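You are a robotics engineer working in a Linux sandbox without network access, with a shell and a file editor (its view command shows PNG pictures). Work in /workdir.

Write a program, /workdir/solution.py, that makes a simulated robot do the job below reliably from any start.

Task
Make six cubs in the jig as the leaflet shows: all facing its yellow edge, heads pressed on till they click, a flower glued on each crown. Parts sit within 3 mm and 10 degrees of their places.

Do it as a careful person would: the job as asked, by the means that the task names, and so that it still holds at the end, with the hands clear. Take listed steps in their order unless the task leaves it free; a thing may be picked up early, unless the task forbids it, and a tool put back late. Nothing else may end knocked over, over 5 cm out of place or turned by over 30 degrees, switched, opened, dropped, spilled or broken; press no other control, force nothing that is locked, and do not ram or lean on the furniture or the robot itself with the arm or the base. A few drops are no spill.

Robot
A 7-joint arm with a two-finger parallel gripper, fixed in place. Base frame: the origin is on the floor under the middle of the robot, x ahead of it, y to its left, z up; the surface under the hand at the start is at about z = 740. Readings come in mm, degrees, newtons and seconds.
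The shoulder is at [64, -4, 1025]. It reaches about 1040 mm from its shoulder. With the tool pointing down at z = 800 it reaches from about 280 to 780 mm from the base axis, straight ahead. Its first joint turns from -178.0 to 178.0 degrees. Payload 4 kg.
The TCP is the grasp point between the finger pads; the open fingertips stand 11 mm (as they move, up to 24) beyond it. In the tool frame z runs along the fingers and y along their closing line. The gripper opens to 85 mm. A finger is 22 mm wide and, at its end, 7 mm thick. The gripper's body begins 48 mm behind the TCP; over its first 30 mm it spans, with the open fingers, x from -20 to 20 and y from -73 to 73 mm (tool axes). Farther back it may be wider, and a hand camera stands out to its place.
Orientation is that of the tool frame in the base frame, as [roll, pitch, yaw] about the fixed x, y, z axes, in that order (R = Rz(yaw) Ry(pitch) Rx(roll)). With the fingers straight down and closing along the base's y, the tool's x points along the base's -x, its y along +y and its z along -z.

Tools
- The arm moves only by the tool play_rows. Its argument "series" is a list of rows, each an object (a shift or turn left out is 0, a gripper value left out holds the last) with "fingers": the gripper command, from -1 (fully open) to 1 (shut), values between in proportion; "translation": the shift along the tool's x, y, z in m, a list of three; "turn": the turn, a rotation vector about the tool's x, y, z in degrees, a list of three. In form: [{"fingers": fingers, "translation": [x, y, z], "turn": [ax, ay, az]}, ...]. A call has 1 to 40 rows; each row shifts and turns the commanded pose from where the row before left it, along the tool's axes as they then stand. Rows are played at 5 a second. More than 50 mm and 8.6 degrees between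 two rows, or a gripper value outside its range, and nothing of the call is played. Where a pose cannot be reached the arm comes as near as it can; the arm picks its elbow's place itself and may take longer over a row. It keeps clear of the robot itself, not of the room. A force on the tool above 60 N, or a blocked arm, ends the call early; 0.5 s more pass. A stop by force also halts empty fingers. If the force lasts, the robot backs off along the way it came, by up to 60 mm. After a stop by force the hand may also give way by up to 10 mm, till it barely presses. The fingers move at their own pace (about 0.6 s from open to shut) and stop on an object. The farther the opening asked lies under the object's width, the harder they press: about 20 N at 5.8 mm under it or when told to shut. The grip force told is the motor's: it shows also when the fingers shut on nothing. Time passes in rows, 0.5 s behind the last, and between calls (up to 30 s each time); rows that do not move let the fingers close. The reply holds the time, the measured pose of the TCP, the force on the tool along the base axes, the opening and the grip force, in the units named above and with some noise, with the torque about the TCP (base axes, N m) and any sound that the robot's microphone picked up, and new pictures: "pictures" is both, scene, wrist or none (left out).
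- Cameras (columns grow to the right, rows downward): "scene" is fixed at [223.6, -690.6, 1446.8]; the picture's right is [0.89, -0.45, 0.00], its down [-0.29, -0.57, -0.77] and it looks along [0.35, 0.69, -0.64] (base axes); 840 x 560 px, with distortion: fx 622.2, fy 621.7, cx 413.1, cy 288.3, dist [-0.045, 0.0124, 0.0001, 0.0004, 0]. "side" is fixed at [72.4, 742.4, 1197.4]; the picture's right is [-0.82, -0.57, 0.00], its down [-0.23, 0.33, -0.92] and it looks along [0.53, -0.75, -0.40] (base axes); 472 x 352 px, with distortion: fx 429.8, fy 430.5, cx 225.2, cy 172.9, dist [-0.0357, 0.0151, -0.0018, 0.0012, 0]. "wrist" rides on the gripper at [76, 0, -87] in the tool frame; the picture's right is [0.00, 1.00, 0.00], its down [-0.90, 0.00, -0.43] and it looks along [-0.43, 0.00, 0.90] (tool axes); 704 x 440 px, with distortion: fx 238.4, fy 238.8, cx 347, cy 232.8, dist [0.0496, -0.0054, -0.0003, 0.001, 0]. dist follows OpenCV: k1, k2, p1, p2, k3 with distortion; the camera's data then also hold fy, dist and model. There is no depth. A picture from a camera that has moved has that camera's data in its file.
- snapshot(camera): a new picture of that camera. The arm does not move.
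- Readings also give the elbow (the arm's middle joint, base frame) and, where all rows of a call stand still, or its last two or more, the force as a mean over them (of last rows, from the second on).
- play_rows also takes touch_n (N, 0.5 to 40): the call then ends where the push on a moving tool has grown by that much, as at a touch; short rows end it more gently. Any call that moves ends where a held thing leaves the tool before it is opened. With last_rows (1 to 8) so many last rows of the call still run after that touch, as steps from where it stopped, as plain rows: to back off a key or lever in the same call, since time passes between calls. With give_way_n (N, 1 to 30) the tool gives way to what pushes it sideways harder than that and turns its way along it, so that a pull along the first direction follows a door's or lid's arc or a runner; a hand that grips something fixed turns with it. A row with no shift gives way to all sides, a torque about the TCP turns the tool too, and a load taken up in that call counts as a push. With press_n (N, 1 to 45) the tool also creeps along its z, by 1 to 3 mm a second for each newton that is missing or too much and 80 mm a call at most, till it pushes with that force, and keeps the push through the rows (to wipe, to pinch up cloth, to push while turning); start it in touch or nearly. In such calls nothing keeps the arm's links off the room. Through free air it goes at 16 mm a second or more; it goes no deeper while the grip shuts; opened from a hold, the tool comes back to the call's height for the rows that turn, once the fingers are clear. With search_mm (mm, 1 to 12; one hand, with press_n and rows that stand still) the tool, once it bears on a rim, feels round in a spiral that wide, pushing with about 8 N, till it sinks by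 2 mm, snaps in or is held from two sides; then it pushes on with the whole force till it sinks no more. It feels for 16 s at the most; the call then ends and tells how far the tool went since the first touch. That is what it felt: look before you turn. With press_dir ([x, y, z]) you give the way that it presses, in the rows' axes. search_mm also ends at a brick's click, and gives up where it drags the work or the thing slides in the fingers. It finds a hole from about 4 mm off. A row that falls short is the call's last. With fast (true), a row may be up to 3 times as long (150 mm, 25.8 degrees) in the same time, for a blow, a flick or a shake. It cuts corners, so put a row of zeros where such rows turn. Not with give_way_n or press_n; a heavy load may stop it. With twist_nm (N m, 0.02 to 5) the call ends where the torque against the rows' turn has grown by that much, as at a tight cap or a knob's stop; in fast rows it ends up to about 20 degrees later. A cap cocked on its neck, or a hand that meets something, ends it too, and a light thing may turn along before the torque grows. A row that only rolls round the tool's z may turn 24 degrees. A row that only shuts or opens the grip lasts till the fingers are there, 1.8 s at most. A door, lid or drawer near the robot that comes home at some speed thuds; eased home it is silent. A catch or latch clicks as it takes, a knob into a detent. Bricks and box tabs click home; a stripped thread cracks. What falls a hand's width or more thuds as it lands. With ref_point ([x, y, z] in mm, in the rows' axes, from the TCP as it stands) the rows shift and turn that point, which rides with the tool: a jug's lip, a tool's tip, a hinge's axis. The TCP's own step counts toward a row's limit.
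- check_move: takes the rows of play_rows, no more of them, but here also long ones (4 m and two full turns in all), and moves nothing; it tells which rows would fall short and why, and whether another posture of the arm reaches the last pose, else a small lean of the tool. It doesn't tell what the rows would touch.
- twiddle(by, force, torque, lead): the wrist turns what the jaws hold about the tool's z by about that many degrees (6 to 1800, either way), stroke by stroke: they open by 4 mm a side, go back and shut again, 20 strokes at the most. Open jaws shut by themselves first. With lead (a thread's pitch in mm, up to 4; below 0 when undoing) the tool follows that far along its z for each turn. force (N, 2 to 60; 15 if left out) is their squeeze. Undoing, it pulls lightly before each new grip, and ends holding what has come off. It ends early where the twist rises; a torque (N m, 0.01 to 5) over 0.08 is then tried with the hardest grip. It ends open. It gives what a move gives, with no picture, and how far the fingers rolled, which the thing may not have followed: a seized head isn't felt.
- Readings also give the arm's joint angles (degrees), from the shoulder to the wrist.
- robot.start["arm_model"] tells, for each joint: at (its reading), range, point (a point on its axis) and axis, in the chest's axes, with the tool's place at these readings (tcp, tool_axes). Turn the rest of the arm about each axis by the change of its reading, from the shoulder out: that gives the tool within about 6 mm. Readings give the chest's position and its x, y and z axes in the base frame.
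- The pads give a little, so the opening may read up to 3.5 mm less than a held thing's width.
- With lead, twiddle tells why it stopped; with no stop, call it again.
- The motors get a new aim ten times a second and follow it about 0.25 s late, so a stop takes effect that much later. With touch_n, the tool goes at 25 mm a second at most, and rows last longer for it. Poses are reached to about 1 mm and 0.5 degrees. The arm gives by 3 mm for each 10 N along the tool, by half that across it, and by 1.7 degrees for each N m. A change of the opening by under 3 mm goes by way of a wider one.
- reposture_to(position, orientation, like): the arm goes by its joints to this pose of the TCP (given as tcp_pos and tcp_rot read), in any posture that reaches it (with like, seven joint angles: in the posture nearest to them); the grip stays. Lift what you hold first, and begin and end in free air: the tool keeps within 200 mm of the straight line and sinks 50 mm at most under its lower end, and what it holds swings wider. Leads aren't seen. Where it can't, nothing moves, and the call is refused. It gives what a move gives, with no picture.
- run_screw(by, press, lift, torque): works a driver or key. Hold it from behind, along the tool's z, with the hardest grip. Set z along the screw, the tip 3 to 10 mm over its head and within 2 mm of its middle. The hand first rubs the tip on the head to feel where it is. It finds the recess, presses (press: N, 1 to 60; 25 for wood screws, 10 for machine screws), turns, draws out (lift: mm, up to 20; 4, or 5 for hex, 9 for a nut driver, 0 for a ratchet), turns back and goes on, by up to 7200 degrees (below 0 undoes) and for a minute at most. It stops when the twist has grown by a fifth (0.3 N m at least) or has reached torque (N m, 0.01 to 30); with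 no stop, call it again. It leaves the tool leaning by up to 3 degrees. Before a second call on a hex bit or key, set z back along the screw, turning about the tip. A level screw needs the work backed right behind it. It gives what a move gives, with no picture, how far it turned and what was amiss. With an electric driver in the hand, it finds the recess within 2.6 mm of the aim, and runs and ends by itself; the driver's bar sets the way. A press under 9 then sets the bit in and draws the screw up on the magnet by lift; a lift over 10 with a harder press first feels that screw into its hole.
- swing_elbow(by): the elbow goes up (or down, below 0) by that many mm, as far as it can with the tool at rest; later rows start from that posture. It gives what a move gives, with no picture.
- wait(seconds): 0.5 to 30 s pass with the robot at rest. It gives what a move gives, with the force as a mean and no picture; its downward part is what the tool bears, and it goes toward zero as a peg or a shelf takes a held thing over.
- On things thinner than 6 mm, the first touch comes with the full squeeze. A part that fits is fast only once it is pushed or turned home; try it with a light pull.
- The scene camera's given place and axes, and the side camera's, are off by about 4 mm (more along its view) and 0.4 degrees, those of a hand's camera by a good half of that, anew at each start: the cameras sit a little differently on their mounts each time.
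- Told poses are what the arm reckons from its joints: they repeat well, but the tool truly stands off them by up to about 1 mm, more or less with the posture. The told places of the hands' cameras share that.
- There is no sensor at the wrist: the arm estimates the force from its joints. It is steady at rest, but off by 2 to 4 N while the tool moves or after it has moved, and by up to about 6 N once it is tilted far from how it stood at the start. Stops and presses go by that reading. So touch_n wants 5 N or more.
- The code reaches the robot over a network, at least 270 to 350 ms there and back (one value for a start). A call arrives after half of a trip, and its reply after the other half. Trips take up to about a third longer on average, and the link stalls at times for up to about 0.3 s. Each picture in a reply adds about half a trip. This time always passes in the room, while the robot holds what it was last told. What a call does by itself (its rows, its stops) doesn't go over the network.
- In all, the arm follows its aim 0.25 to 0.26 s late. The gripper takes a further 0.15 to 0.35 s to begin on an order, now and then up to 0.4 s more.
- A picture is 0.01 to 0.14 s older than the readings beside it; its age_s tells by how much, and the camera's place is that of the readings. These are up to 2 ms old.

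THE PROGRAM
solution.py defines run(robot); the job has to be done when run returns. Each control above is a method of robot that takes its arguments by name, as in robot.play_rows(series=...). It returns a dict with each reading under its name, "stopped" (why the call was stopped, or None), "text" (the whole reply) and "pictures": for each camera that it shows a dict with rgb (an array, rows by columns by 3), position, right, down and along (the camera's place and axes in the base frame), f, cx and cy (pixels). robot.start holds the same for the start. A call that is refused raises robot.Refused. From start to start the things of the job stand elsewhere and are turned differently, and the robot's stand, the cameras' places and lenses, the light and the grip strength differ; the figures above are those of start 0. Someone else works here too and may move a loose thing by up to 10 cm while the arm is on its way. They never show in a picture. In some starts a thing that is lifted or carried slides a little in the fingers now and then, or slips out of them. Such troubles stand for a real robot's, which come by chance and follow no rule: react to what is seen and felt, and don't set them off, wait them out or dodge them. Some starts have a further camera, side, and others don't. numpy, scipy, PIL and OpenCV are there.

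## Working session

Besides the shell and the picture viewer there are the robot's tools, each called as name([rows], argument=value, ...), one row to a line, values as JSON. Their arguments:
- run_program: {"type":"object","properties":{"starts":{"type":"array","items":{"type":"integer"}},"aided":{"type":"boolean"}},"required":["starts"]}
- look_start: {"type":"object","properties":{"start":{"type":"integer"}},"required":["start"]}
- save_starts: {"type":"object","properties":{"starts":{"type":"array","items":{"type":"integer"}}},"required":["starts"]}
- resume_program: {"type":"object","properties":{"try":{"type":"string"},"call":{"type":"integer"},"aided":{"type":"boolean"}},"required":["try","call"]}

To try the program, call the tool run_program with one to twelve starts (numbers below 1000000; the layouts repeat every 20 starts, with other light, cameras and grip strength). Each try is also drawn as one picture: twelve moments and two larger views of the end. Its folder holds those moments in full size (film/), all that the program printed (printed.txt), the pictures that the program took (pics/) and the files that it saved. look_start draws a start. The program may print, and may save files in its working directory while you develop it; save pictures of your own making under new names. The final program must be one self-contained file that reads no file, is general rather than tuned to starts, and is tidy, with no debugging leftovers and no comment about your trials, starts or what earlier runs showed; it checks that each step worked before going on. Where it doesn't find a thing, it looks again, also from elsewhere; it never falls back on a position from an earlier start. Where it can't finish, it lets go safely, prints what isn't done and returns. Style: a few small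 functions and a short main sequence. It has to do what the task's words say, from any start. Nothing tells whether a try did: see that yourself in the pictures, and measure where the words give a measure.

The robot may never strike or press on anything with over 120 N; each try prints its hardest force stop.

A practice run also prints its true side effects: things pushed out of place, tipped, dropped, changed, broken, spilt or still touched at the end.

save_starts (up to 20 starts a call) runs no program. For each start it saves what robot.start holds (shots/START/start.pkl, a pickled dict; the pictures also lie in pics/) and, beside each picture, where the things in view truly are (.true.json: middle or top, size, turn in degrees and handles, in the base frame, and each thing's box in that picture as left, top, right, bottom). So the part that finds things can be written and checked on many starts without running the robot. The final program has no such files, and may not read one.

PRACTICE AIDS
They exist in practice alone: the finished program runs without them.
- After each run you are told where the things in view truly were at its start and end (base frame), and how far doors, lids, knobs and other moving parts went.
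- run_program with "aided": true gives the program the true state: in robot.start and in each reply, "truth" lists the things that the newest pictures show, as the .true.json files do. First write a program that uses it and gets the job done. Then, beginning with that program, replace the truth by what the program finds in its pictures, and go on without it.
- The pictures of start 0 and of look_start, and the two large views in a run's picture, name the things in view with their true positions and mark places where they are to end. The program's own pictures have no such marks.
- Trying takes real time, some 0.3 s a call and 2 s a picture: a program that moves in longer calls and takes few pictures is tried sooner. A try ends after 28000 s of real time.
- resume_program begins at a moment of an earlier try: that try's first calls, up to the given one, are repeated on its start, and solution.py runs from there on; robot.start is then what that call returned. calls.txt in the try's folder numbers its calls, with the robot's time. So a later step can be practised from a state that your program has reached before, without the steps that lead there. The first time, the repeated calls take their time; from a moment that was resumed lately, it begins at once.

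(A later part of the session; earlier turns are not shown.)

```bash
cd /workdir/dev; sed -n 1,380p sol.py
```

```text
"""Makes six cubs in the jig: the bodies, then the heads, then a glued flower on each crown.

Lengths are in mm and angles in degrees. A part's own frame has x toward its face and z up.
"""
from collections import namedtuple

import cv2
import numpy as np
from scipy import ndimage
from scipy.optimize import least_squares
from scipy.spatial import cKDTree
from scipy.spatial.transform import Rotation

TABLE = 740.0                       # nominal; a touch refines it
SHOULDER = np.array([60, 0, 1025])
WRIST = 309.5                       # from the TCP back to the middle of the wrist
CAMERA = np.array([76, 0, -87])
TRAVEL = 930                        # TCP height at which a held part clears the glue stand
HOVER = 55                          # the hand looks from this far back before it grips
BOARD, FRAMES = 14, 19.5            # over the table: the jig's board, the middle of its blue frames
POCKETS = np.array([[x, y, 0] for x in (31.1, -31.1) for y in (64, 0, -64)])
NECK, CROWN = 37, 14.4              # from the board up to a head's middle, from there up to its crown
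NOZZLE = np.array([0, 0, 24.6])     # in the frame of the bottle, which is that of its stand
HOLD = 7.5                          # seconds; the leaflet asks for 6
UP = np.array([0, 0, 1.0])


class Setback(Exception):
    """A step did not work out; it may be tried again."""


# ---------------------------------------------------------------- geometry

def wrap(angle, period=360):
    return (angle + period / 2) % period - period / 2


def ramp(value, low, high):
    return np.clip((value - low) / (high - low), 0, 1)


def about_z(yaw):
    return Rotation.from_rotvec(np.multiply.outer(yaw, UP), degrees=True)


def pointing(yaw, tilt=0):
    """The tool pointing down with its camera toward yaw, and its fingers swung that way by tilt."""
    return Rotation.from_euler("xyz", np.stack(np.broadcast_arrays(180, -tilt, yaw), axis=-1), degrees=True)


def bearing(place):
    return np.degrees(np.arctan2(place[1], place[0]))


def apart(a, b):
    return np.linalg.norm(np.subtract(a, b)[..., :2], axis=-1)


def level_grid(centre, reach, step):
    """Points of a level patch round centre; rows run along x, columns along y."""
    x, y = np.meshgrid(*[np.arange(-r, r + step / 2, step) for r in np.broadcast_to(reach, 2)], indexing="ij")
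    return np.dstack([x, y, 0 * x]) + centre


class Pose(namedtuple("Pose", "place turn")):
    def apply(self, points):
        return self.turn.apply(points) + self.place

    def __mul__(self, other):
        return Pose(self.apply(other.place), self.turn * other.turn)

    def inverse(self):
        return Pose(-self.turn.inv().apply(self.place), self.turn.inv())

    def nudged(self, by):
        return Pose(self.place + by[:3], Rotation.from_rotvec(by[3:], degrees=True) * self.turn)

    def raised(self, by):
        return Pose(self.place + by * UP, self.turn)

    def backed(self, by):
        return Pose(self.apply(-by * UP), self.turn)

    @property
    def yaw(self):
        return bearing(self.turn.apply([1, 0, 0]))

    @property
    def lean(self):
        return np.degrees(np.arccos(np.clip(self.turn.apply(UP)[2], -1, 1)))


# ---------------------------------------------------------------- shapes: lists of convex pieces with their colours

def lump(centre, radii, roundness=1.0):
    """Points on an ellipsoid; with less roundness it tends to an upright cylinder."""
    around, up = np.radians(np.mgrid[0:360:15, -84:85:14]).reshape(2, -1)
    ring, height = np.cos(up) ** roundness, np.sign(up) * abs(np.sin(up)) ** roundness
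    return np.c_[ring * np.cos(around), ring * np.sin(around), height] * radii + centre


def pair(centre, radii):
    return [(lump(np.multiply(centre, [1, side, 1]), radii), "cream") for side in (1, -1)]


def box(centre, half):
    return np.mgrid[-1:2:2, -1:2:2, -1:2:2].reshape(3, -1).T * half + centre


def rings(*levels):
    """Points on a stack of level ellipses, each given by its height and two radii."""
    return np.vstack([lump([0, 0, z], [x, y, 0], 0) for z, x, y in levels])


# rise: height of the part's middle; core, span: radii that its colour fills and stays within, seen from above;
# opening: of the fingers round it; tips: their height over its middle; width: what they then read.
Kind = namedtuple("Kind", "name colour symmetry rise core span opening tips width shape")
BODY = Kind("body", "cream", 360, 15, 8, 16, 24, 6.8, 8.8, [
    (lump([0, 0, -6], [9.3, 12.3, 8.3], 0.7), "green"), (lump([0, 0, 1.7], [9.4, 11.6, 3.2], 0.6), "cream"),
    (lump([0, 0, 10.5], 4.5, 0.3), "cream"), (lump([-9.2, 0, -10.2], 2.8), "cream"),
    *pair([1.3, 12.6, -1], [3.9, 3.7, 5.6]), *pair([8.3, 7.1, -11.6], [4.7, 4.1, 3.4])])
HEAD = Kind("head", "cream", 360, 14, 15, 23, 51, -8, 34.8, [
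    (lump([0, 0, -0.7], [16.4, 19.9, 15.8], 0.9), "cream"), (lump([14.7, 0, -4.2], [3.6, 6.9, 4.6]), "cream"),
    *pair([0, 16.6, 9.1], [3, 3.6, 4.6])])
FLOWER = Kind("flower", "purple", 72, 4, 7, 12, 30, -2.3, 19.5, [(lump([0, 0, -1], [5, 5, 2]), "purple")] + [
    (lump(about_z(yaw).apply([-5.7, 0, 0]), [4.3, 4.3, 2.6], 0.3), "purple") for yaw in range(0, 360, 72)])
BOTTLE_TOP = [(121, 7.9, 15.2), (117, 9.7, 16.7), (95, 11.5, 19.2)]
BOTTLE = [(rings(*BOTTLE_TOP, (78, 10.2, 18), (66, 8.4, 12.8), (56, 5.7, 6.7)), "grey"),
          (rings((56, 6.5, 6.5), (48, 6.5, 6.5)), "grey"), (rings((47, 3.6, 3.6), (NOZZLE[2], 1, 1)), "grey"),
          (box([-10, 0, 107.5], [0, 10.5, 3]), "red"), (lump([-10, 0, 91], [0, 8.6, 6.4]), "red")]
STAND = [(box([0, 0, 6.2], [30.7, 41.5, 6.2]), "dark"), (box([-24, 0, 12.5], [5.6, 17, 0]), "white"),
         (box([0, 0, 71.5], [14.6, 22.9, 14.3]), "cream"), (box([0, 0, 40], [14.7, 23.8, 29]), "dark"),
         (rings(*BOTTLE_TOP, (86, 10, 18)), "grey")]


def fingertip(width):
    """How far the fingertips stand beyond the TCP."""
    return np.interp(width, [0, 35, 60, 85], [24, 23.5, 19, 11])


# ---------------------------------------------------------------- pictures

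class View:
    """A wrist picture, free of distortion, with the place of its camera."""

    def __init__(self, reply, tint, mount):
        picture = reply["pictures"]["wrist"]
        self.focal = np.array([picture["f"], picture["fy"]])
        self.middle = np.array([picture["cx"], picture["cy"]])
        lens = np.vstack([np.c_[np.diag(self.focal), self.middle], UP])
        self.rgb = cv2.undistort(picture["rgb"], lens, np.array(picture["dist"])).astype(np.float32)
        axes = np.column_stack([picture[name] for name in ("right", "down", "along")])
        self.told = Pose(np.array(picture["position"]), Rotation.from_matrix(axes))
        self.tint = tint
        self.set_mount(mount)
        self.clear = (self.past_the_gripper(reply) & self.rgb.any(axis=2)).astype(np.float32)

    def set_mount(self, mount):
        """Correct the told place by how the camera is shifted and turned on its mount."""
        self.origin = self.told.apply(mount[:3])
        self.axes = (self.told.turn * Rotation.from_rotvec(mount[3:], degrees=True)).as_matrix()

    def past_the_gripper(self, reply):
        tool = Rotation.from_euler("xyz", reply["tcp_rot"], degrees=True).as_matrix()
        flat = (np.dstack(np.meshgrid(*map(np.arange, self.rgb.shape[1::-1]))) - self.middle) / self.focal
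        rays = np.dstack([flat, np.ones(flat.shape[:2])]) @ (self.axes.T @ tool)
        eye = (self.origin - reply["tcp_pos"]) @ tool
        near, far = (eye + rays * (x - eye[0]) / np.minimum(rays[..., :1], -1e-3) for x in (12, -12))
        back, gap = fingertip(reply["width"]) + 1.5 - near[..., 2], reply["width"] / 2 - 1
        finger = (back > 0) & (abs(far[..., 1]) > gap) & (abs(near[..., 1]) < gap + 14 + 0.45 * back)
        return ~finger & (near[..., 2] > -40)

    def project(self, points):
        seen = (points - self.origin) @ self.axes
        return seen[..., :2] / np.maximum(seen[..., 2:], 1) * self.focal + self.middle

    def sample(self, image, grid):
        return pick(image, self.project(grid))

    def chroma(self):
        """Redness and blueness against green, less the camera's colour cast."""
        red, green, blue = np.log(cv2.GaussianBlur(self.rgb, (0, 0), 0.6) + 4).transpose(2, 0, 1)
        return red - green - self.tint[0], blue - green - self.tint[1]

    def colour(self, name):
        """How much each pixel has of a colour, from 0 to 1."""
        red, blue = self.chroma()
        burnt = ramp(self.rgb[..., 1], 235, 253)
        if name == "cream":
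            warm = np.maximum(ramp(red - blue, 0.04, 0.11), ramp(self.rgb[..., 0], 243, 252))
            share = warm * ramp(red, 0.08 * burnt - 0.13, -0.02) * ramp(red - blue, 0.42, 0.3) * ramp(blue, 0.15, 0.05)
        elif name == "green":
            share = ramp(red - 0.06 * burnt, -0.07, -0.12) * ramp(blue, -0.03, -0.08) * ramp(red, -0.5, -0.4)
        elif name == "purple":
            share = ramp(blue, 0.1, 0.4) * ramp(red, 0, 0.1)
        elif name == "blue":
            share = ramp(blue - red, 0, 0.6) * ramp(blue, 0, 0.15)
        elif name == "yellow":
            share = ramp(blue, -0.45, -0.6)
        else:
            usual = np.median(self.rgb[..., 1][self.clear > 0])
            share = ramp(self.rgb[..., 1] / usual, 0.8, 0.65) * ramp(abs(red) + abs(blue), 0.3, 0.2)
        return (share * self.clear).astype(np.float32)


def pick(image, pixels):
    return cv2.remap(image, pixels.astype(np.float32), None, cv2.INTER_LINEAR)


def colour_cast(views):
    """The camera's colour cast, from the green of the table."""
    red, blue = np.hstack([np.array(view.chroma())[:, view.clear > 0] for view in views])
    mat = (red < -0.1) & (red < blue) & (blue < 0)
    return np.median(red[mat]) + 0.23, np.median(blue[mat]) + 0.175


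def seen_anywhere(views, colour, grid):
    return np.max([view.sample(view.colour(colour), grid) for view in views], axis=0)


def ring_mean(image, inner, outer):
    radius = np.hypot(*np.mgrid[-int(outer):int(outer) + 1, -int(outer):int(outer) + 1])
    ring = ((inner <= radius) & (radius <= outer)).astype(np.float32)
    return cv2.filter2D(image, -1, ring / ring.sum())


def patches(views, colour, core, span, centre, reach):
    """Where the views agree on a round patch of a colour at the height of centre, the plainest first."""
    grid = level_grid(centre, reach, 2)
    total = weight = 0
    for view in views:
        share, clear = view.sample(view.colour(colour), grid), view.sample(view.clear, grid)
        steep = (view.origin[2] - centre[2]) / np.linalg.norm(grid - view.origin, axis=2)
        trust = ramp(ring_mean(clear, 0, core / 2 + 2), 0.8, 1) * steep ** 3
        total += trust * (ring_mean(share, core / 6, core / 2) - 1.5 * ring_mean(share, span / 2, span / 2 + 2))
        weight += trust
    score = total / (weight + 0.01)
    peaks = (score == ndimage.maximum_filter(score, span | 1)) & (score > 0.3)
    return list(grid[peaks][np.argsort(-score[peaks])])


def outline(shape, pose, view):
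    """The visible edge of a shape: points in the shape's own frame, and their outward normals in the picture."""
    flat = [view.project(pose.apply(points)).astype(np.float32) for points, _ in shape]
    hulls = [cv2.convexHull(pixels, returnPoints=False).ravel() for pixels in flat]
    depth = [np.linalg.norm(pose.apply(points.mean(axis=0)) - view.origin) for points, _ in shape]
    edge = []
    for i, (points, colour) in enumerate(shape):
        ring = np.r_[hulls[i], hulls[i][0]]
        length = np.r_[0, np.cumsum(np.linalg.norm(np.diff(flat[i][ring], axis=0), axis=1))]
        marks = np.linspace(0, length[-1], int(np.clip(length[-1] / 1.5, 8, 200)), endpoint=False)
        rim = np.column_stack([np.interp(marks, length, column) for column in np.c_[points, flat[i]][ring].T])
        normals = (np.roll(rim[:, 3:], -1, axis=0) - np.roll(rim[:, 3:], 1, axis=0)) @ [[0, -1], [1, 0]]
        normals /= np.linalg.norm(normals, axis=1, keepdims=True) + 1e-9
        seen = np.ones(len(rim), bool)
        for j, (_, other) in enumerate(shape):
            if j != i and (other == colour or depth[j] < depth[i]):
                hull = flat[j][hulls[j]]
                seen &= [cv2.pointPolygonTest(hull, spot, False) < 0 for spot in rim[:, 3:] + normals]
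        edge.append(np.c_[rim[:, :3], normals][seen])
    return np.hsplit(np.vstack(edge), [3])


def nearest_edges(view, pixels, normals, reach):
    """For each outline point: how far along its normal the colour changes most, and how plainly (0 to 1)."""
    steps = np.linspace(-reach, reach, 41)
    spots = pixels + np.multiply.outer(steps, normals)
    change = pick(view.rgb, spots - 0.8 * normals) - pick(view.rgb, spots + 0.8 * normals)
    size = np.square(change @ [[1, 0, 0], [-1, -0.7, 0.3], [0, 0.7, 0]]).sum(axis=-1)
    profile = np.log1p(size / 40) * pick(view.clear, spots + 2 * normals)
    return steps[profile.argmax(axis=0)], ramp(profile.max(axis=0), 0.5, 1.8)


def fit(shape, views, start, doubt, reaches=(5, 3.5, 2.5, 2, 1.5)):
    """Move a shape till its outline lies on the pictures' edges; doubt is how far off it may be along and about x, y, z.

    Gives the pose, and the share of the outline that lies on an edge in the last view."""
    shift, prior = np.zeros(6), np.square(doubt) ** -1.0
    for reach in reaches:
        pose, rows = start.nudged(shift), []
        for view in views:
            points, normals = outline(shape, pose, view)
            pixels = view.project(pose.apply(points))
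            moved = [view.project(start.nudged(shift + axis).apply(points)) - pixels for axis in np.eye(6) / 100]
            rows.append(np.column_stack([*(moved * normals).sum(axis=2) * 100, *nearest_edges(view, pixels, normals, reach)]))
        table, step = np.vstack(rows), np.zeros(6)
        slopes, gaps, plain = table[:, :6], table[:, 6], table[:, 7]
        for width in (reach, reach / 2, reach / 3):
            weights = plain / (1 + ((gaps - slopes @ step) / width) ** 2) ** 2
            step = np.linalg.solve(slopes.T * weights @ slopes + np.diag(prior), slopes.T @ (weights * gaps) - prior * shift)
        shift += step
    in_sight = pick(view.clear, (pixels + 2 * normals)[None]).sum()
    return start.nudged(shift), weights[-len(pixels):].sum() / max(in_sight, len(pixels) / 3)


def best_fit(shape, views, starts, doubt, **options):
    return max((fit(shape, views, start, doubt, **options) for start in starts), key=lambda result: result[1])


def find_jig(views, table):
    """The middle of the six blue frames, turned so that x points to the yellow edge; None if they are not seen."""
    grid, patch = level_grid([600, 0, table + FRAMES], (350, 500), 2), level_grid([0, 0, 0], 110, 2)
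    blue, best, jig = seen_anywhere(views, "blue", grid), 0.3, None
    for yaw in range(-88, 92, 4):
        spots = patch @ about_z(yaw).as_matrix()
        frames = abs(abs(spots[:, :, None] - POCKETS).max(axis=3).min(axis=2) - 15) < 4
        pattern = (frames / frames.sum() - ~frames / (~frames).sum()).astype(np.float32)
        _, score, _, (column, row) = cv2.minMaxLoc(cv2.matchTemplate(blue, pattern, cv2.TM_CCORR))
        if score > best:
            best, jig = score, Pose(grid[row + len(patch) // 2, column + len(patch) // 2], about_z(yaw))
    if jig is None:
        return None
    sides = [jig.apply(level_grid([x, 0, -5], (6, 80), 2).reshape(-1, 3))[None] for x in (60, -60)]
    front, back = (seen_anywhere(views, "yellow", side).mean() for side in sides)
    return Pose(jig.place, about_z(jig.yaw + 180 * (back > front)))


def calibrate(views, jig):
    """Fit the camera's mount and the jig's pose to the blue frames as seen from several sides."""
    sights = []
    for view in views:
        blue = view.colour("blue")
        for pocket in POCKETS:
            spot = jig.apply(pocket)
            for _ in range(3):
                grid = level_grid(spot, 27, 0.5)
                share = view.sample(blue, grid) + 1e-6
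                spot = np.tensordot(share, grid, 2) / share.sum()
            if view.sample(view.clear, grid).mean() > 0.97 and share.mean() > 0.08:
                sights.append((view, pocket, view.project(spot)))

    def moved(guess):
        return jig.nudged([*guess[6:8], 0, 0, 0, guess[8]])

    def misfit(guess):
        for each in views:
            each.set_mount(guess[:6])
        errors = [each.project(moved(guess).apply(frame)) - pixel for each, frame, pixel in sights]
        return np.r_[np.ravel(errors) / 0.4, guess[:6] / [2, 2, 4, 0.25, 0.25, 0.25]]

    result = least_squares(misfit, np.zeros(9), loss="soft_l1")
    if len(sights) < 12 or np.median(abs(result.fun)) > 3:
        raise Setback("the jig's frames are not seen plainly")
    return result.x[:6], moved(result.x)


# ---------------------------------------------------------------- the arm

class Arm:
    def __init__(self, robot):
        self.robot, self.reply = robot, robot.start

    @property
    def pose(self):
        return Pose(np.array(self.reply["tcp_pos"]), Rotation.from_euler("xyz", self.reply["tcp_rot"], degrees=True))

    @property
    def width(self):
        return self.reply["width"]

    def play(self, rows, **options):
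        self.reply = self.robot.play_rows(series=rows, **options)
        if self.reply["stopped"] and "touch_n" not in options:
            raise Setback(self.reply["stopped"])

    def coordinates(self, pose):
        """Place and angles of a pose, with the yaw counted the way that the last joint can go."""
        roll, pitch, yaw = (pose.turn * pointing(0)).as_euler("xyz", degrees=True)
        twist = wrap(yaw - bearing(pose.place))
        if abs(twist) > 140:
            twist = wrap(twist - self.reply["joint angles"][6]) + self.reply["joint angles"][6]
        return np.r_[pose.place, roll, pitch, bearing(pose.place) + twist]

    def move(self, *goals, width=None, step=45, rest=0, **options):
        """Go through the goals in straight lines, then stand for so many rows."""
        rows, at = [], self.pose
        for goal in goals:
            start, end = self.coordinates(at), self.coordinates(goal)
            count = max(np.linalg.norm(end[:3] - start[:3]) / step, np.linalg.norm(end[3:] - start[3:]) / 8)
            for point in np.linspace(start, end, int(count) + 2)[1:]:
```

```bash
cd /workdir/dev; sed -n 380,900p sol.py
```

```text
            for point in np.linspace(start, end, int(count) + 2)[1:]:
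                pose = Pose(point[:3], Rotation.from_euler("xyz", point[3:], degrees=True) * pointing(0))
                (shift, turn), at = at.inverse() * pose, pose
                rows.append({"translation": (shift / 1000).tolist(), "turn": turn.as_rotvec(degrees=True).tolist()})
        rows += [{"translation": [0, 0, 0]} for _ in range(rest)]
        if width is not None:
            rows[0]["fingers"] = 1 - width / 42.5
        while len(rows) > 40:
            self.play(rows[:30])
            rows = rows[30:]
        self.play(rows, **options)

    def travel(self, goal, **options):
        """Go to a pose by way of a height that clears everything on the table."""
        here = self.pose
        if apart(here.place, goal.place) < 25 and (here.turn.inv() * goal.turn).magnitude() < 0.3:
            return self.move(goal, **options)
        self.move(*[pose.raised(max(TRAVEL - pose.place[2], 0)) for pose in (here, goal)], goal, **options)

    def feel(self, goal, force=6):
        """Go toward a pose till the tool touches something; gives how far above it the tool ended."""
        self.move(goal, step=10, touch_n=force)
        return self.pose.place[2] - goal.place[2]

    def grip(self, width):
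        self.play([{"fingers": 1 - width / 42.5}])

    def reposture(self, pose, elbow=0):
        """Go to a pose by the joints, with the elbow swung sideways by that angle."""
        base = bearing(pose.place) + elbow / 3
        twist = wrap(pose.yaw - base) if not elbow else -158 * np.sign(elbow)
        self.reply = self.robot.reposture_to(
            position=pose.place.tolist(), orientation=pose.turn.as_euler("xyz", degrees=True).tolist(),
            like=[float(angle) for angle in (base, 35, elbow, 70, -elbow, 70, twist)])


def stretch(place, turn):
    """How far a tool pose lies outside of what the arm reaches with ease."""
    span = np.linalg.norm(place - WRIST * turn.apply(UP) - SHOULDER, axis=-1)
    return np.maximum(np.maximum(span - 712, 275 - span), 0)


def over(spot, height):
    """A tool pose that puts the camera above a spot, looking down on it."""
    for tilt in range(10, 41, 5):
        turn = pointing(bearing(spot), tilt)
        place = np.array([*spot[:2], height]) - turn.apply(CAMERA)
        if not stretch(place, turn):
            return Pose(place, turn)
    out = np.clip(np.hypot(*place[:2]), 380, 850) / np.hypot(*place[:2])
    return Pose(place * [out, out, 1], pointing(bearing(spot), 10 if out > 1 else 40))


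# ---------------------------------------------------------------- choosing a grip

Part = namedtuple("Part", "kind pose view")


def finger_points(kind):
    """Points on the ends of the open fingers and on the way that they close, in the tool's frame."""
    inner, outer, tip = kind.width / 2 + 2, kind.opening / 2 + 7.5, fingertip(kind.opening)
    return np.array([[x, side * y, tip - back] for x in np.linspace(-11, 11, 7) for side in (1, -1)
                     for back, wider in ((0, 0), (6, 0), (12, 7), (24, 11)) for y in np.linspace(inner, outer + wider, 4)])


def hand_spheres(kind):
    """Centres and radii of spheres that cover the hand behind its fingertips."""
    half = kind.opening / 2
    sides = [[0, side * y, z, r] for side in (1, -1) for y, z, r in ((half + 6, 8, 12), (half + 18, -18, 17), (46, -55, 26))]
    return np.hsplit(np.array(sides + [[0, 0, -75, 42], [0, 0, -125, 46], [0, 0, -180, 50], [76, 0, -95, 32]]), [3])


def low_obstacles(part, table):
    """Round a part: maps of the distance to rims and the like, and to other parts, each with the height that they reach."""
    view, grid = part.view, level_grid([*part.pose.place[:2], table + 10], 80, 1)
    own = np.zeros(view.clear.shape, np.float32)
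    for points, _ in part.kind.shape:
        cv2.fillConvexPoly(own, cv2.convexHull(view.project(part.pose.apply(points)).round().astype(np.int32)), 1)
    own = ndimage.binary_dilation(view.sample(own, grid) > 0.3, iterations=3)
    around = ndimage.binary_dilation(own, iterations=5) & ~own
    floor = view.sample(view.colour("green"), grid) > 0.5
    if floor[around].mean() < 0.3:
        light = view.sample(view.rgb[..., 1], grid)
        floor = ndimage.binary_opening(own | (light > 0.85 * np.median(light[around])), iterations=4)
    taken = ndimage.binary_opening(~floor & ~own & (view.sample(view.clear, grid) > 0.5))
    parts = ndimage.binary_opening(taken & (view.sample(view.colour("cream"), grid) > 0.5), iterations=3)
    for mask, height in ((taken, 17), (parts, 38)):
        mask[0, 0] = True
        yield (ndimage.distance_transform_edt(~mask) - ndimage.distance_transform_edt(mask)).astype(np.float32), table + height


def choose_grip(part, table, facing, tall, failed):
    """The best tool pose round a part, and whether the part can go to the jig as it is then held."""
    kind, (place, _) = part.kind, part.pose
    angle, tilt, slide = (a.ravel() for a in np.meshgrid(np.arange(0, 360, 6), [0, 8, 16, 23, 30, 36, -10, -20], [0, -3, 3, -6, 6]))
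    yaw = part.pose.yaw + angle
    turn, sine = pointing(yaw, tilt), np.sin(np.radians(tilt))
    slide = slide + 4 * np.sign(tilt)
    tips = place + about_z(yaw).apply([1, 0, 0]) * slide[:, None] + np.outer(kind.tips + 11 * abs(sine), UP)
    tcp = tips - fingertip(kind.width) * turn.apply(UP)
    twist = abs(wrap(yaw - bearing(place)))

    def placed(points):
        return points @ turn.as_matrix().transpose(0, 2, 1) + tcp[:, None]

    fingers, room = placed(finger_points(kind)), np.full(len(yaw), 99.0)
    for distance, top in low_obstacles(part, table):
        free = pick(distance, np.clip(fingers[..., 1::-1] - place[1::-1] + 80, 0, 160))
        room = np.minimum(room, np.where(fingers[..., 2] < top, free, 99).min(axis=1))
    centres, radii = hand_spheres(kind)
    for back in (0, HOVER):
        room = np.minimum(room, (tall.query(placed(centres - back * UP))[0] - radii.T).min(axis=1) / 2 - 3)
    suits = {"body": abs(wrap(facing + angle)) < 115, "head": angle % 180 == 90, "flower": angle % 36 == 18}[kind.name]
    direct = suits & (tilt == 0) & (abs(slide) <= 3)
    cost = (np.maximum(4 - room, 0) ** 2 + 8 * ~direct + 0.1 * abs(tilt) + 0.15 * (slide - 4 * np.sign(tilt)) ** 2
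            + (twist / 80) ** 2 + 1e4 * (twist > 128) + 100 * (stretch(tcp, turn) + stretch(tcp * [1, 1, 0] + TRAVEL * UP, turn)))
    for other in failed:
        cost += 30 * (apart(tcp, other.place) < 12) * (abs(wrap(yaw - other.yaw, 180)) < 15)
    best = cost.argmin()
    return Pose(tcp[best], turn[best]), direct[best] and (room[best] > 2 or kind is not FLOWER)


# ---------------------------------------------------------------- the work

class Bench:
    """The arm at its table, with what it has found out there."""

    def __init__(self, robot):
        self.arm = Arm(robot)
        self.tint, self.mount, self.table = (0, 0), np.zeros(6), TABLE
        self.jig = self.stand = self.clearing = self.tall = None
        self.views, self.surveys = [], 0
        self.spots, self.failed = {}, []
        self.held = None            # the kind and the pose in the tool's frame of what the fingers hold
        self.built = {}             # (kind's name, pocket's number): pose

    def look(self, pose=None, **options):
        if pose is None:
            self.arm.move(rest=1, pictures="wrist")
        else:
            self.arm.travel(pose, rest=2, pictures="wrist", **options)
        return View(self.arm.reply, self.tint, self.mount)

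    # -- finding things

    def survey(self):
        """Look over the whole table, each time from other places than the time before."""
        self.surveys += 1
        lanes = ((430, 0), (620, 20)) if self.surveys % 2 else ((380, 0), (660, 15))
        stops = [-420, -140, 140, 420] if self.surveys % 2 else [-480, -240, 0, 240, 480]
        self.views = [self.look(Pose(np.array([x, side * y, 1000.0]), pointing(0, tilt)), width=85)
                      for (x, tilt), side in zip(lanes, (1, -1)) for y in stops]
        self.spots = {}

    def map_table(self):
        """From the last survey: a clear spot near the jig, and points on all that stands tall."""
        grid = level_grid([600, 0, self.table], (400, 600), 4)
        green = seen_anywhere(self.views, "green", grid) > 0.5
        room = 4 * ndimage.distance_transform_edt(ndimage.binary_closing(green))
        handy = abs(apart(grid, 0) - 480) < 130
        self.clearing = grid.reshape(-1, 3)[np.argmax(handy * (np.minimum(room, 75) - apart(grid, self.jig.place) / 20 + 99))]
        leaflet = ndimage.binary_opening(~green & (apart(grid, self.jig.apply([-400, 0, 0])) < 280) & (grid[..., 0] > self.jig.place[0] + 200), np.ones((12, 40)))
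        foot = grid[leaflet & (np.cumsum(leaflet, axis=0) == 1)]
        points = [foot + [0.45 * z, 0, z] for z in range(0, 260, 8)]
        points += [self.jig.apply(pocket) + lump([0, 0, 30], [20, 22, 28]) for pocket in POCKETS]
        if self.stand:
            points += [self.stand.apply(level_grid([0, 0, z], (15, 24), 6).reshape(-1, 3)) for z in range(10, 125, 8)]
        self.tall = cKDTree(np.vstack(points))

    def get_bearings(self):
        """Find the jig, feel the table's height, calibrate the camera and find the glue."""
        self.arm.reposture(Pose(np.array([430, -300, 1000.0]), pointing(0)))
        self.tint = (0, 0)
        self.survey()
        self.tint = colour_cast(self.views)
        for view in self.views:
            view.tint = self.tint
        self.jig = find_jig(self.views, self.table)
        if self.jig is None:
            raise Setback("the jig is not in sight")
        self.map_table()
        touch = Pose(self.clearing + fingertip(0) * UP, pointing(0))
        self.arm.travel(touch.raised(20), width=0)
        miss = self.arm.feel(touch.raised(-12)) - 12
        if abs(miss) > 10:
            raise Setback("the table is not felt where it is seen")
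        self.table, self.jig = self.table + miss, self.jig.raised(miss)
        close = [self.look(Pose(self.jig.place + pointing(yaw).apply([-20, 0, -height]), pointing(yaw)), width=85)
                 for yaw, height in ((-90, 75), (0, 90), (90, 75))]
        self.mount, self.jig = calibrate(self.views + close, self.jig)
        self.find_stand()
        self.map_table()

    def find_stand(self):
        for spot in patches(self.views, "dark", 30, 55, np.array([650, 0, self.table + 12]), (280, 520))[:4]:
            view = self.look(over(spot - [90, 0, 0], self.table + 330), width=85)
            starts = [Pose(spot + [x, 0, -12], about_z(yaw)) for yaw in range(-45, 46, 15) for x in (-7, 7)]
            pose, share = best_fit(STAND, [view], starts, [9, 9, 0.5, 0.01, 0.01, 15], reaches=(9, 7, 5, 3, 2, 1.5))
            if share > 0.22:
                self.stand = pose
                return
        raise Setback("the glue is not in sight")

    def is_loose(self, spot):
        """Whether a spot may hold a part that is not yet built in."""
        return all(apart(spot, pose.place) > 24 for pose in self.built.values()) and self.tall.query(spot)[0] > 8

    def examine(self, kind, spot):
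        """Look down on a spot; gives the part of that kind at or near it, or None."""
        for _ in range(2):
            view = self.look(over(spot, self.table + 270), width=85)
            near = patches([view], kind.colour, kind.core, kind.span, np.r_[spot[:2], self.table + 2 + kind.rise], 130)
            for place in sorted(filter(self.is_loose, near[:8]), key=lambda other: apart(other, spot))[:5]:
                starts = [Pose(place, about_z(yaw)) for yaw in range(0, kind.symmetry, 24)]
                pose, share = best_fit(kind.shape, [view], starts, [3, 3, 0.3, 0.01, 0.01, 20])
                if share > 0.36:
                    break
            else:
                return None
            if apart(pose.place, spot) < 30:
                break
            spot = pose.place
        return Part(kind, pose, view)

    def find(self, kind):
        """A loose part of a kind, from the spots that the survey shows; a new survey when these run out."""
        for _ in range(3):
            if kind.name not in self.spots:
                centre = np.array([580, 0, self.table + 2 + kind.rise])
                spots = patches(self.views, kind.colour, kind.core, kind.span, centre, (380, 660))
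                self.spots[kind.name] = list(filter(self.is_loose, spots))[:7 - sum(name == kind.name for name, _ in self.built)]
            spots = self.spots[kind.name]
            while spots:
                if part := self.examine(kind, spots[0]):
                    spots[:] = [part.pose.place] + [spot for spot in spots if apart(spot, part.pose.place) > 15]
                    return part
                spots.pop(0)
            self.survey()
            self.map_table()
        raise Setback(f"no loose {kind.name} is in sight")

    # -- handling parts

    def take(self, part, hand):
        """Look again from close by, grip the part and lift it."""
        kind, arm = part.kind, self.arm
        view = self.look(hand.backed(HOVER), width=kind.opening)
        pose, share = fit(kind.shape, [part.view, view], part.pose, [2, 2, 3, 0.01, 0.01, 5])
        if share < 0.25:
            raise Setback(f"the {kind.name} is no longer where it was")
        hand = pose * part.pose.inverse() * hand
        arm.move(hand.backed(32))
        if arm.feel(hand) > 2.5:
            self.failed.append(hand)
            arm.move(hand.backed(HOVER))
            raise Setback(f"something is in the way round the {kind.name}")
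        arm.grip(0)
        if not kind.width - 3 < arm.width < kind.opening - 4:
            self.failed.append(hand)
            raise Setback(f"the fingers missed the {kind.name}")
        place, turn = arm.pose.inverse() * pose
        self.held = kind, Pose(place * [1, 0, 1], turn)
        self.spots[kind.name].pop(0)
        arm.move(arm.pose.raised(25), step=10)

    def carry(self, target, above):
        """Bring the held part above its target and see how it sits in the fingers; gives the tool pose for the target."""
        kind, held = self.held
        view = self.look((target * held.inverse()).raised(above))
        pose, share = fit(kind.shape, [view], self.arm.pose * held, [2, 2, 0.3, 0.5, 0.5, 5])
        if self.arm.width < kind.width - 3 or share < 0.2:
            raise Setback(f"the {kind.name} is not in the fingers as it was")
        self.held = kind, self.arm.pose.inverse() * pose
        return target * self.held[1].inverse()

    def let_go(self):
        """Open the fingers, draw back and look."""
        self.arm.grip(self.arm.width + 11)
        self.held = None
        return self.look(self.arm.pose.backed(40), step=20)

    def set_down(self):
        """Stand the held part on the clear spot."""
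        kind, held = self.held
        turn = about_z(bearing(self.clearing) - self.arm.pose.yaw + (self.arm.pose * held).yaw)
        hand = Pose(np.r_[self.clearing[:2], self.table + kind.rise], turn) * held.inverse()
        self.arm.travel(hand.raised(20))
        self.arm.feel(hand.raised(-3), force=5)
        self.let_go()
        self.spots[kind.name].insert(0, self.clearing)

    def fetch(self, kind):
        """A part and a grip on it that suits the jig. One that lies awkwardly is first moved to the clear spot."""
        for _ in range(3):
            part = self.find(kind)
            hand, direct = choose_grip(part, self.table, self.jig.yaw, self.tall, self.failed)
            if direct:
                return part, hand
            self.take(part, hand)
            self.set_down()
        raise Setback(f"no good grip on a {kind.name}")

    def check(self, kind, pocket, target, view):
        """Note a part as built in if the picture shows it in its place."""
        turned = Pose(target.place, about_z(target.yaw + 180))
        pose, share = best_fit(kind.shape, [view], [target, turned], [3, 3, 0.3, 0.5, 0.5, 8])
        if share < 0.22 or apart(pose.place, target.place) > 2.5 or abs(wrap(pose.yaw - target.yaw, kind.symmetry)) > 8:
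            raise Setback(f"the {kind.name} does not sit as it should")
        self.built[kind.name, pocket] = Pose(pose.place, about_z(pose.yaw))

    def add_body(self, pocket):
        target = Pose(self.jig.apply(POCKETS[pocket] + [-1, 0, BOARD - FRAMES + BODY.rise]), self.jig.turn)
        self.take(*self.fetch(BODY))
        hand = self.carry(target, 25)
        self.arm.move(hand.raised(13))
        self.arm.feel(hand.raised(-1), force=5)
        self.check(BODY, pocket, target, self.let_go())

    def add_head(self, pocket):
        target = Pose(np.r_[self.built["body", pocket].place[:2], self.table + BOARD + NECK], self.jig.turn)
        self.take(*self.fetch(HEAD))
        hand = self.carry(target, 30)
        self.arm.move(hand.raised(12))
        self.arm.move(hand.raised(-3), step=2, rest=2)
        if "snap" not in str(self.arm.reply.get("heard")):
            raise Setback("the head did not click")
        self.check(HEAD, pocket, target, self.let_go())

    # -- glue

    def take_bottle(self):
        """Grip the bottle by its narrow sides, with the camera on the side of its label, and lift it out."""
        arm = self.arm
        grip = Pose(np.array([0, 0, 103.0]), pointing(180, -27)).backed(12)
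        side = np.sign(wrap(self.stand.yaw + 179.9 - bearing(self.stand.place)))
        side = 1 if abs(wrap(self.stand.yaw - bearing(self.stand.place))) < 5 else side
        front = (self.stand * grip).backed(170)
        arm.travel(Pose(front.place, pointing(bearing(front.place), 15)), width=60)
        arm.reposture(front, elbow=-45 * side)
        view = self.look((self.stand * grip).backed(HOVER))
        self.stand, share = fit(STAND, [view], self.stand, [5, 5, 0.3, 0.01, 0.01, 5], reaches=(9, 6, 4, 2.5, 1.5))
        if share < 0.25:
            raise Setback("the glue is no longer where it was")
        if arm.feel(self.stand * grip) > 2.5:
            raise Setback("something is in the way round the bottle")
        arm.grip(32)
        if not 33 < arm.width < 40:
            raise Setback("the fingers missed the bottle")
        held = arm.pose.inverse() * self.stand
        arm.move(arm.pose.raised(90), step=15, rest=2, pictures="wrist")
        return self.bottle_in_hand(held, View(arm.reply, self.tint, self.mount)), side

    def bottle_in_hand(self, held, view):
        pose, share = fit(BOTTLE, [view], self.arm.pose * held, [2, 2, 3, 1, 1, 1])
        if share < 0.2:
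            raise Setback("the bottle is not in the fingers as it was")
        return self.arm.pose.inverse() * pose

    def dab(self, crown):
        """Take the bottle, leave a dab of glue on a crown and put the bottle back."""
        arm = self.arm
        held, side = self.take_bottle()
        turn = pointing(bearing(crown) + 165 * side, -27)
        held = self.bottle_in_hand(held, self.look(Pose(crown + 40 * UP - turn.apply(held.apply(NOZZLE)), turn)))
        hand = Pose(crown - turn.apply(held.apply(NOZZLE)), turn)
        arm.move(hand.raised(10))
        arm.feel(hand.raised(0.5), force=5)
        arm.move(rest=4)
        view = self.look(self.stand.raised(90) * held.inverse())
        hand = self.stand * self.bottle_in_hand(held, view).inverse()
        arm.move(hand.raised(45))
        if arm.feel(hand, force=5) > 4:
            raise Setback("the bottle does not go into its stand")
        arm.grip(60)
        arm.move(hand.backed(170))

    def add_flower(self, pocket):
        arm, head = self.arm, self.built["head", pocket]
        crown = head.place + CROWN * UP
        part, hand = self.fetch(FLOWER)
        self.dab(crown)
        arm.reposture(Pose(np.r_[hand.place[:2], 1000], hand.turn))
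        self.take(part, hand)
        yaw = self.jig.yaw + 72 * round(wrap((arm.pose * self.held[1]).yaw - arm.pose.yaw - self.jig.yaw) / 72)
        target = Pose(crown + FLOWER.rise * UP, about_z(yaw))
        hand = self.carry(target, 25)
        arm.move(hand.raised(8))
        arm.feel(hand.raised(-4), force=5)
        arm.move(arm.pose.raised(-2.5))
        arm.reply = arm.robot.wait(seconds=HOLD)
        before, _ = fit(HEAD.shape, [self.look(hand)], head, [1, 1, 1, 0.01, 0.01, 1])
        after, _ = fit(HEAD.shape, [self.look(hand.raised(4))], before.raised(2), [0.05, 0.05, 5, 0.01, 0.01, 0.01])
        arm.feel(hand.raised(-1), force=5)
        if after.place[2] - before.place[2] < 1.8:
            raise Setback("the flower did not stick")
        self.check(FLOWER, pocket, target, self.let_go())

    def recover(self):
        """After a setback: rise, and stand what is held on the table."""
        if self.held and self.arm.width > self.held[0].width - 3:
            self.set_down()
        self.held = None
        self.arm.grip(min(self.arm.width + 10, 85))
        self.arm.move(self.arm.pose.raised(max(TRAVEL - self.arm.pose.place[2], 0)))


def attempt(bench, step, *arguments):
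    """Try a step till it works; gives what went wrong last, or None."""
    for _ in range(5):
        try:
            return step(*arguments)
        except Setback as setback:
            trouble = setback
            bench.recover()
    return trouble


def run(robot):
    bench = Bench(robot)
    if trouble := attempt(bench, bench.get_bearings):
        return print("No cub is made:", trouble)
    for add in (bench.add_body, bench.add_head, bench.add_flower):
        for pocket in range(len(POCKETS)):
            if trouble := attempt(bench, add, pocket):
                return print("Not done:", add.__name__, pocket, trouble)
        bench.survey()
        bench.map_table()
```

```bash
cd /workdir; ls; ls runs; ls dev; sed -n 1,200p dev/kin.py
```

```text
dev
pics
runs
shots
solution.py
start0
002_start0
003_start0
004_start0
005_start0
006_start0
007_start0
008_start0
009_start0
010_start0
011_start0
012_start0
013_start1
013_start19
013_start28
013_start34
013_start6
013_start9
014_start0
P.pkl
S.pkl
__pycache__
a.png
b.png
cal.pkl
cal0.pkl
cam.py
ds.py
kin.py
lib.py
m0.png
m1.png
m2.png
m3.png
m4.png
mk.py
mont.py
per.py
shg.py
shp.py
sol.py
tail.py
v.py
import pickle,numpy as np
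from scipy.spatial.transform import Rotation as Rot
from scipy.optimize import least_squares
from lib import down
S=pickle.load(open('/workdir/shots/0/start.pkl','rb'));M=S['arm_model']
def fk(q):
    p=np.array(M['tcp']);R=Rot.from_matrix(np.array(M['tool_axes']).T)
    for k in range(6,-1,-1):
        a=np.array(M['axis'][k]);T=Rot.from_rotvec(a/np.linalg.norm(a)*(q[k]-M['at'][k]),degrees=True)
        p=T.apply(p-M['point'][k])+M['point'][k];R=T*R
    return p+S['chest position'],R
def ik(p,R,q0):
    def f(q):
        a,B=fk(q);return np.r_[a-p,(B*R.inv()).as_rotvec(degrees=True)*5,(q[2]-q0[2])*.1]
    s=least_squares(f,q0);return s.x.round(0),round(s.cost,2)
if __name__=='__main__':
    np.set_printoptions(suppress=True)
    print(fk([0]*7)[0])
    for P,yaw in (([806,-209,870],166.3),([594,105,912],180),([594,-24,912],166)):
      for t in (25,35):
        for q3 in (-40,40):
            R=down(yaw,t,yaw-180)
            print(P,t,ik(P,R,[0,50,q3,60,-np.sign(q3)*-140,-50,0]),ik(P,R,[0,50,q3,60,-q3,50,170]))
```

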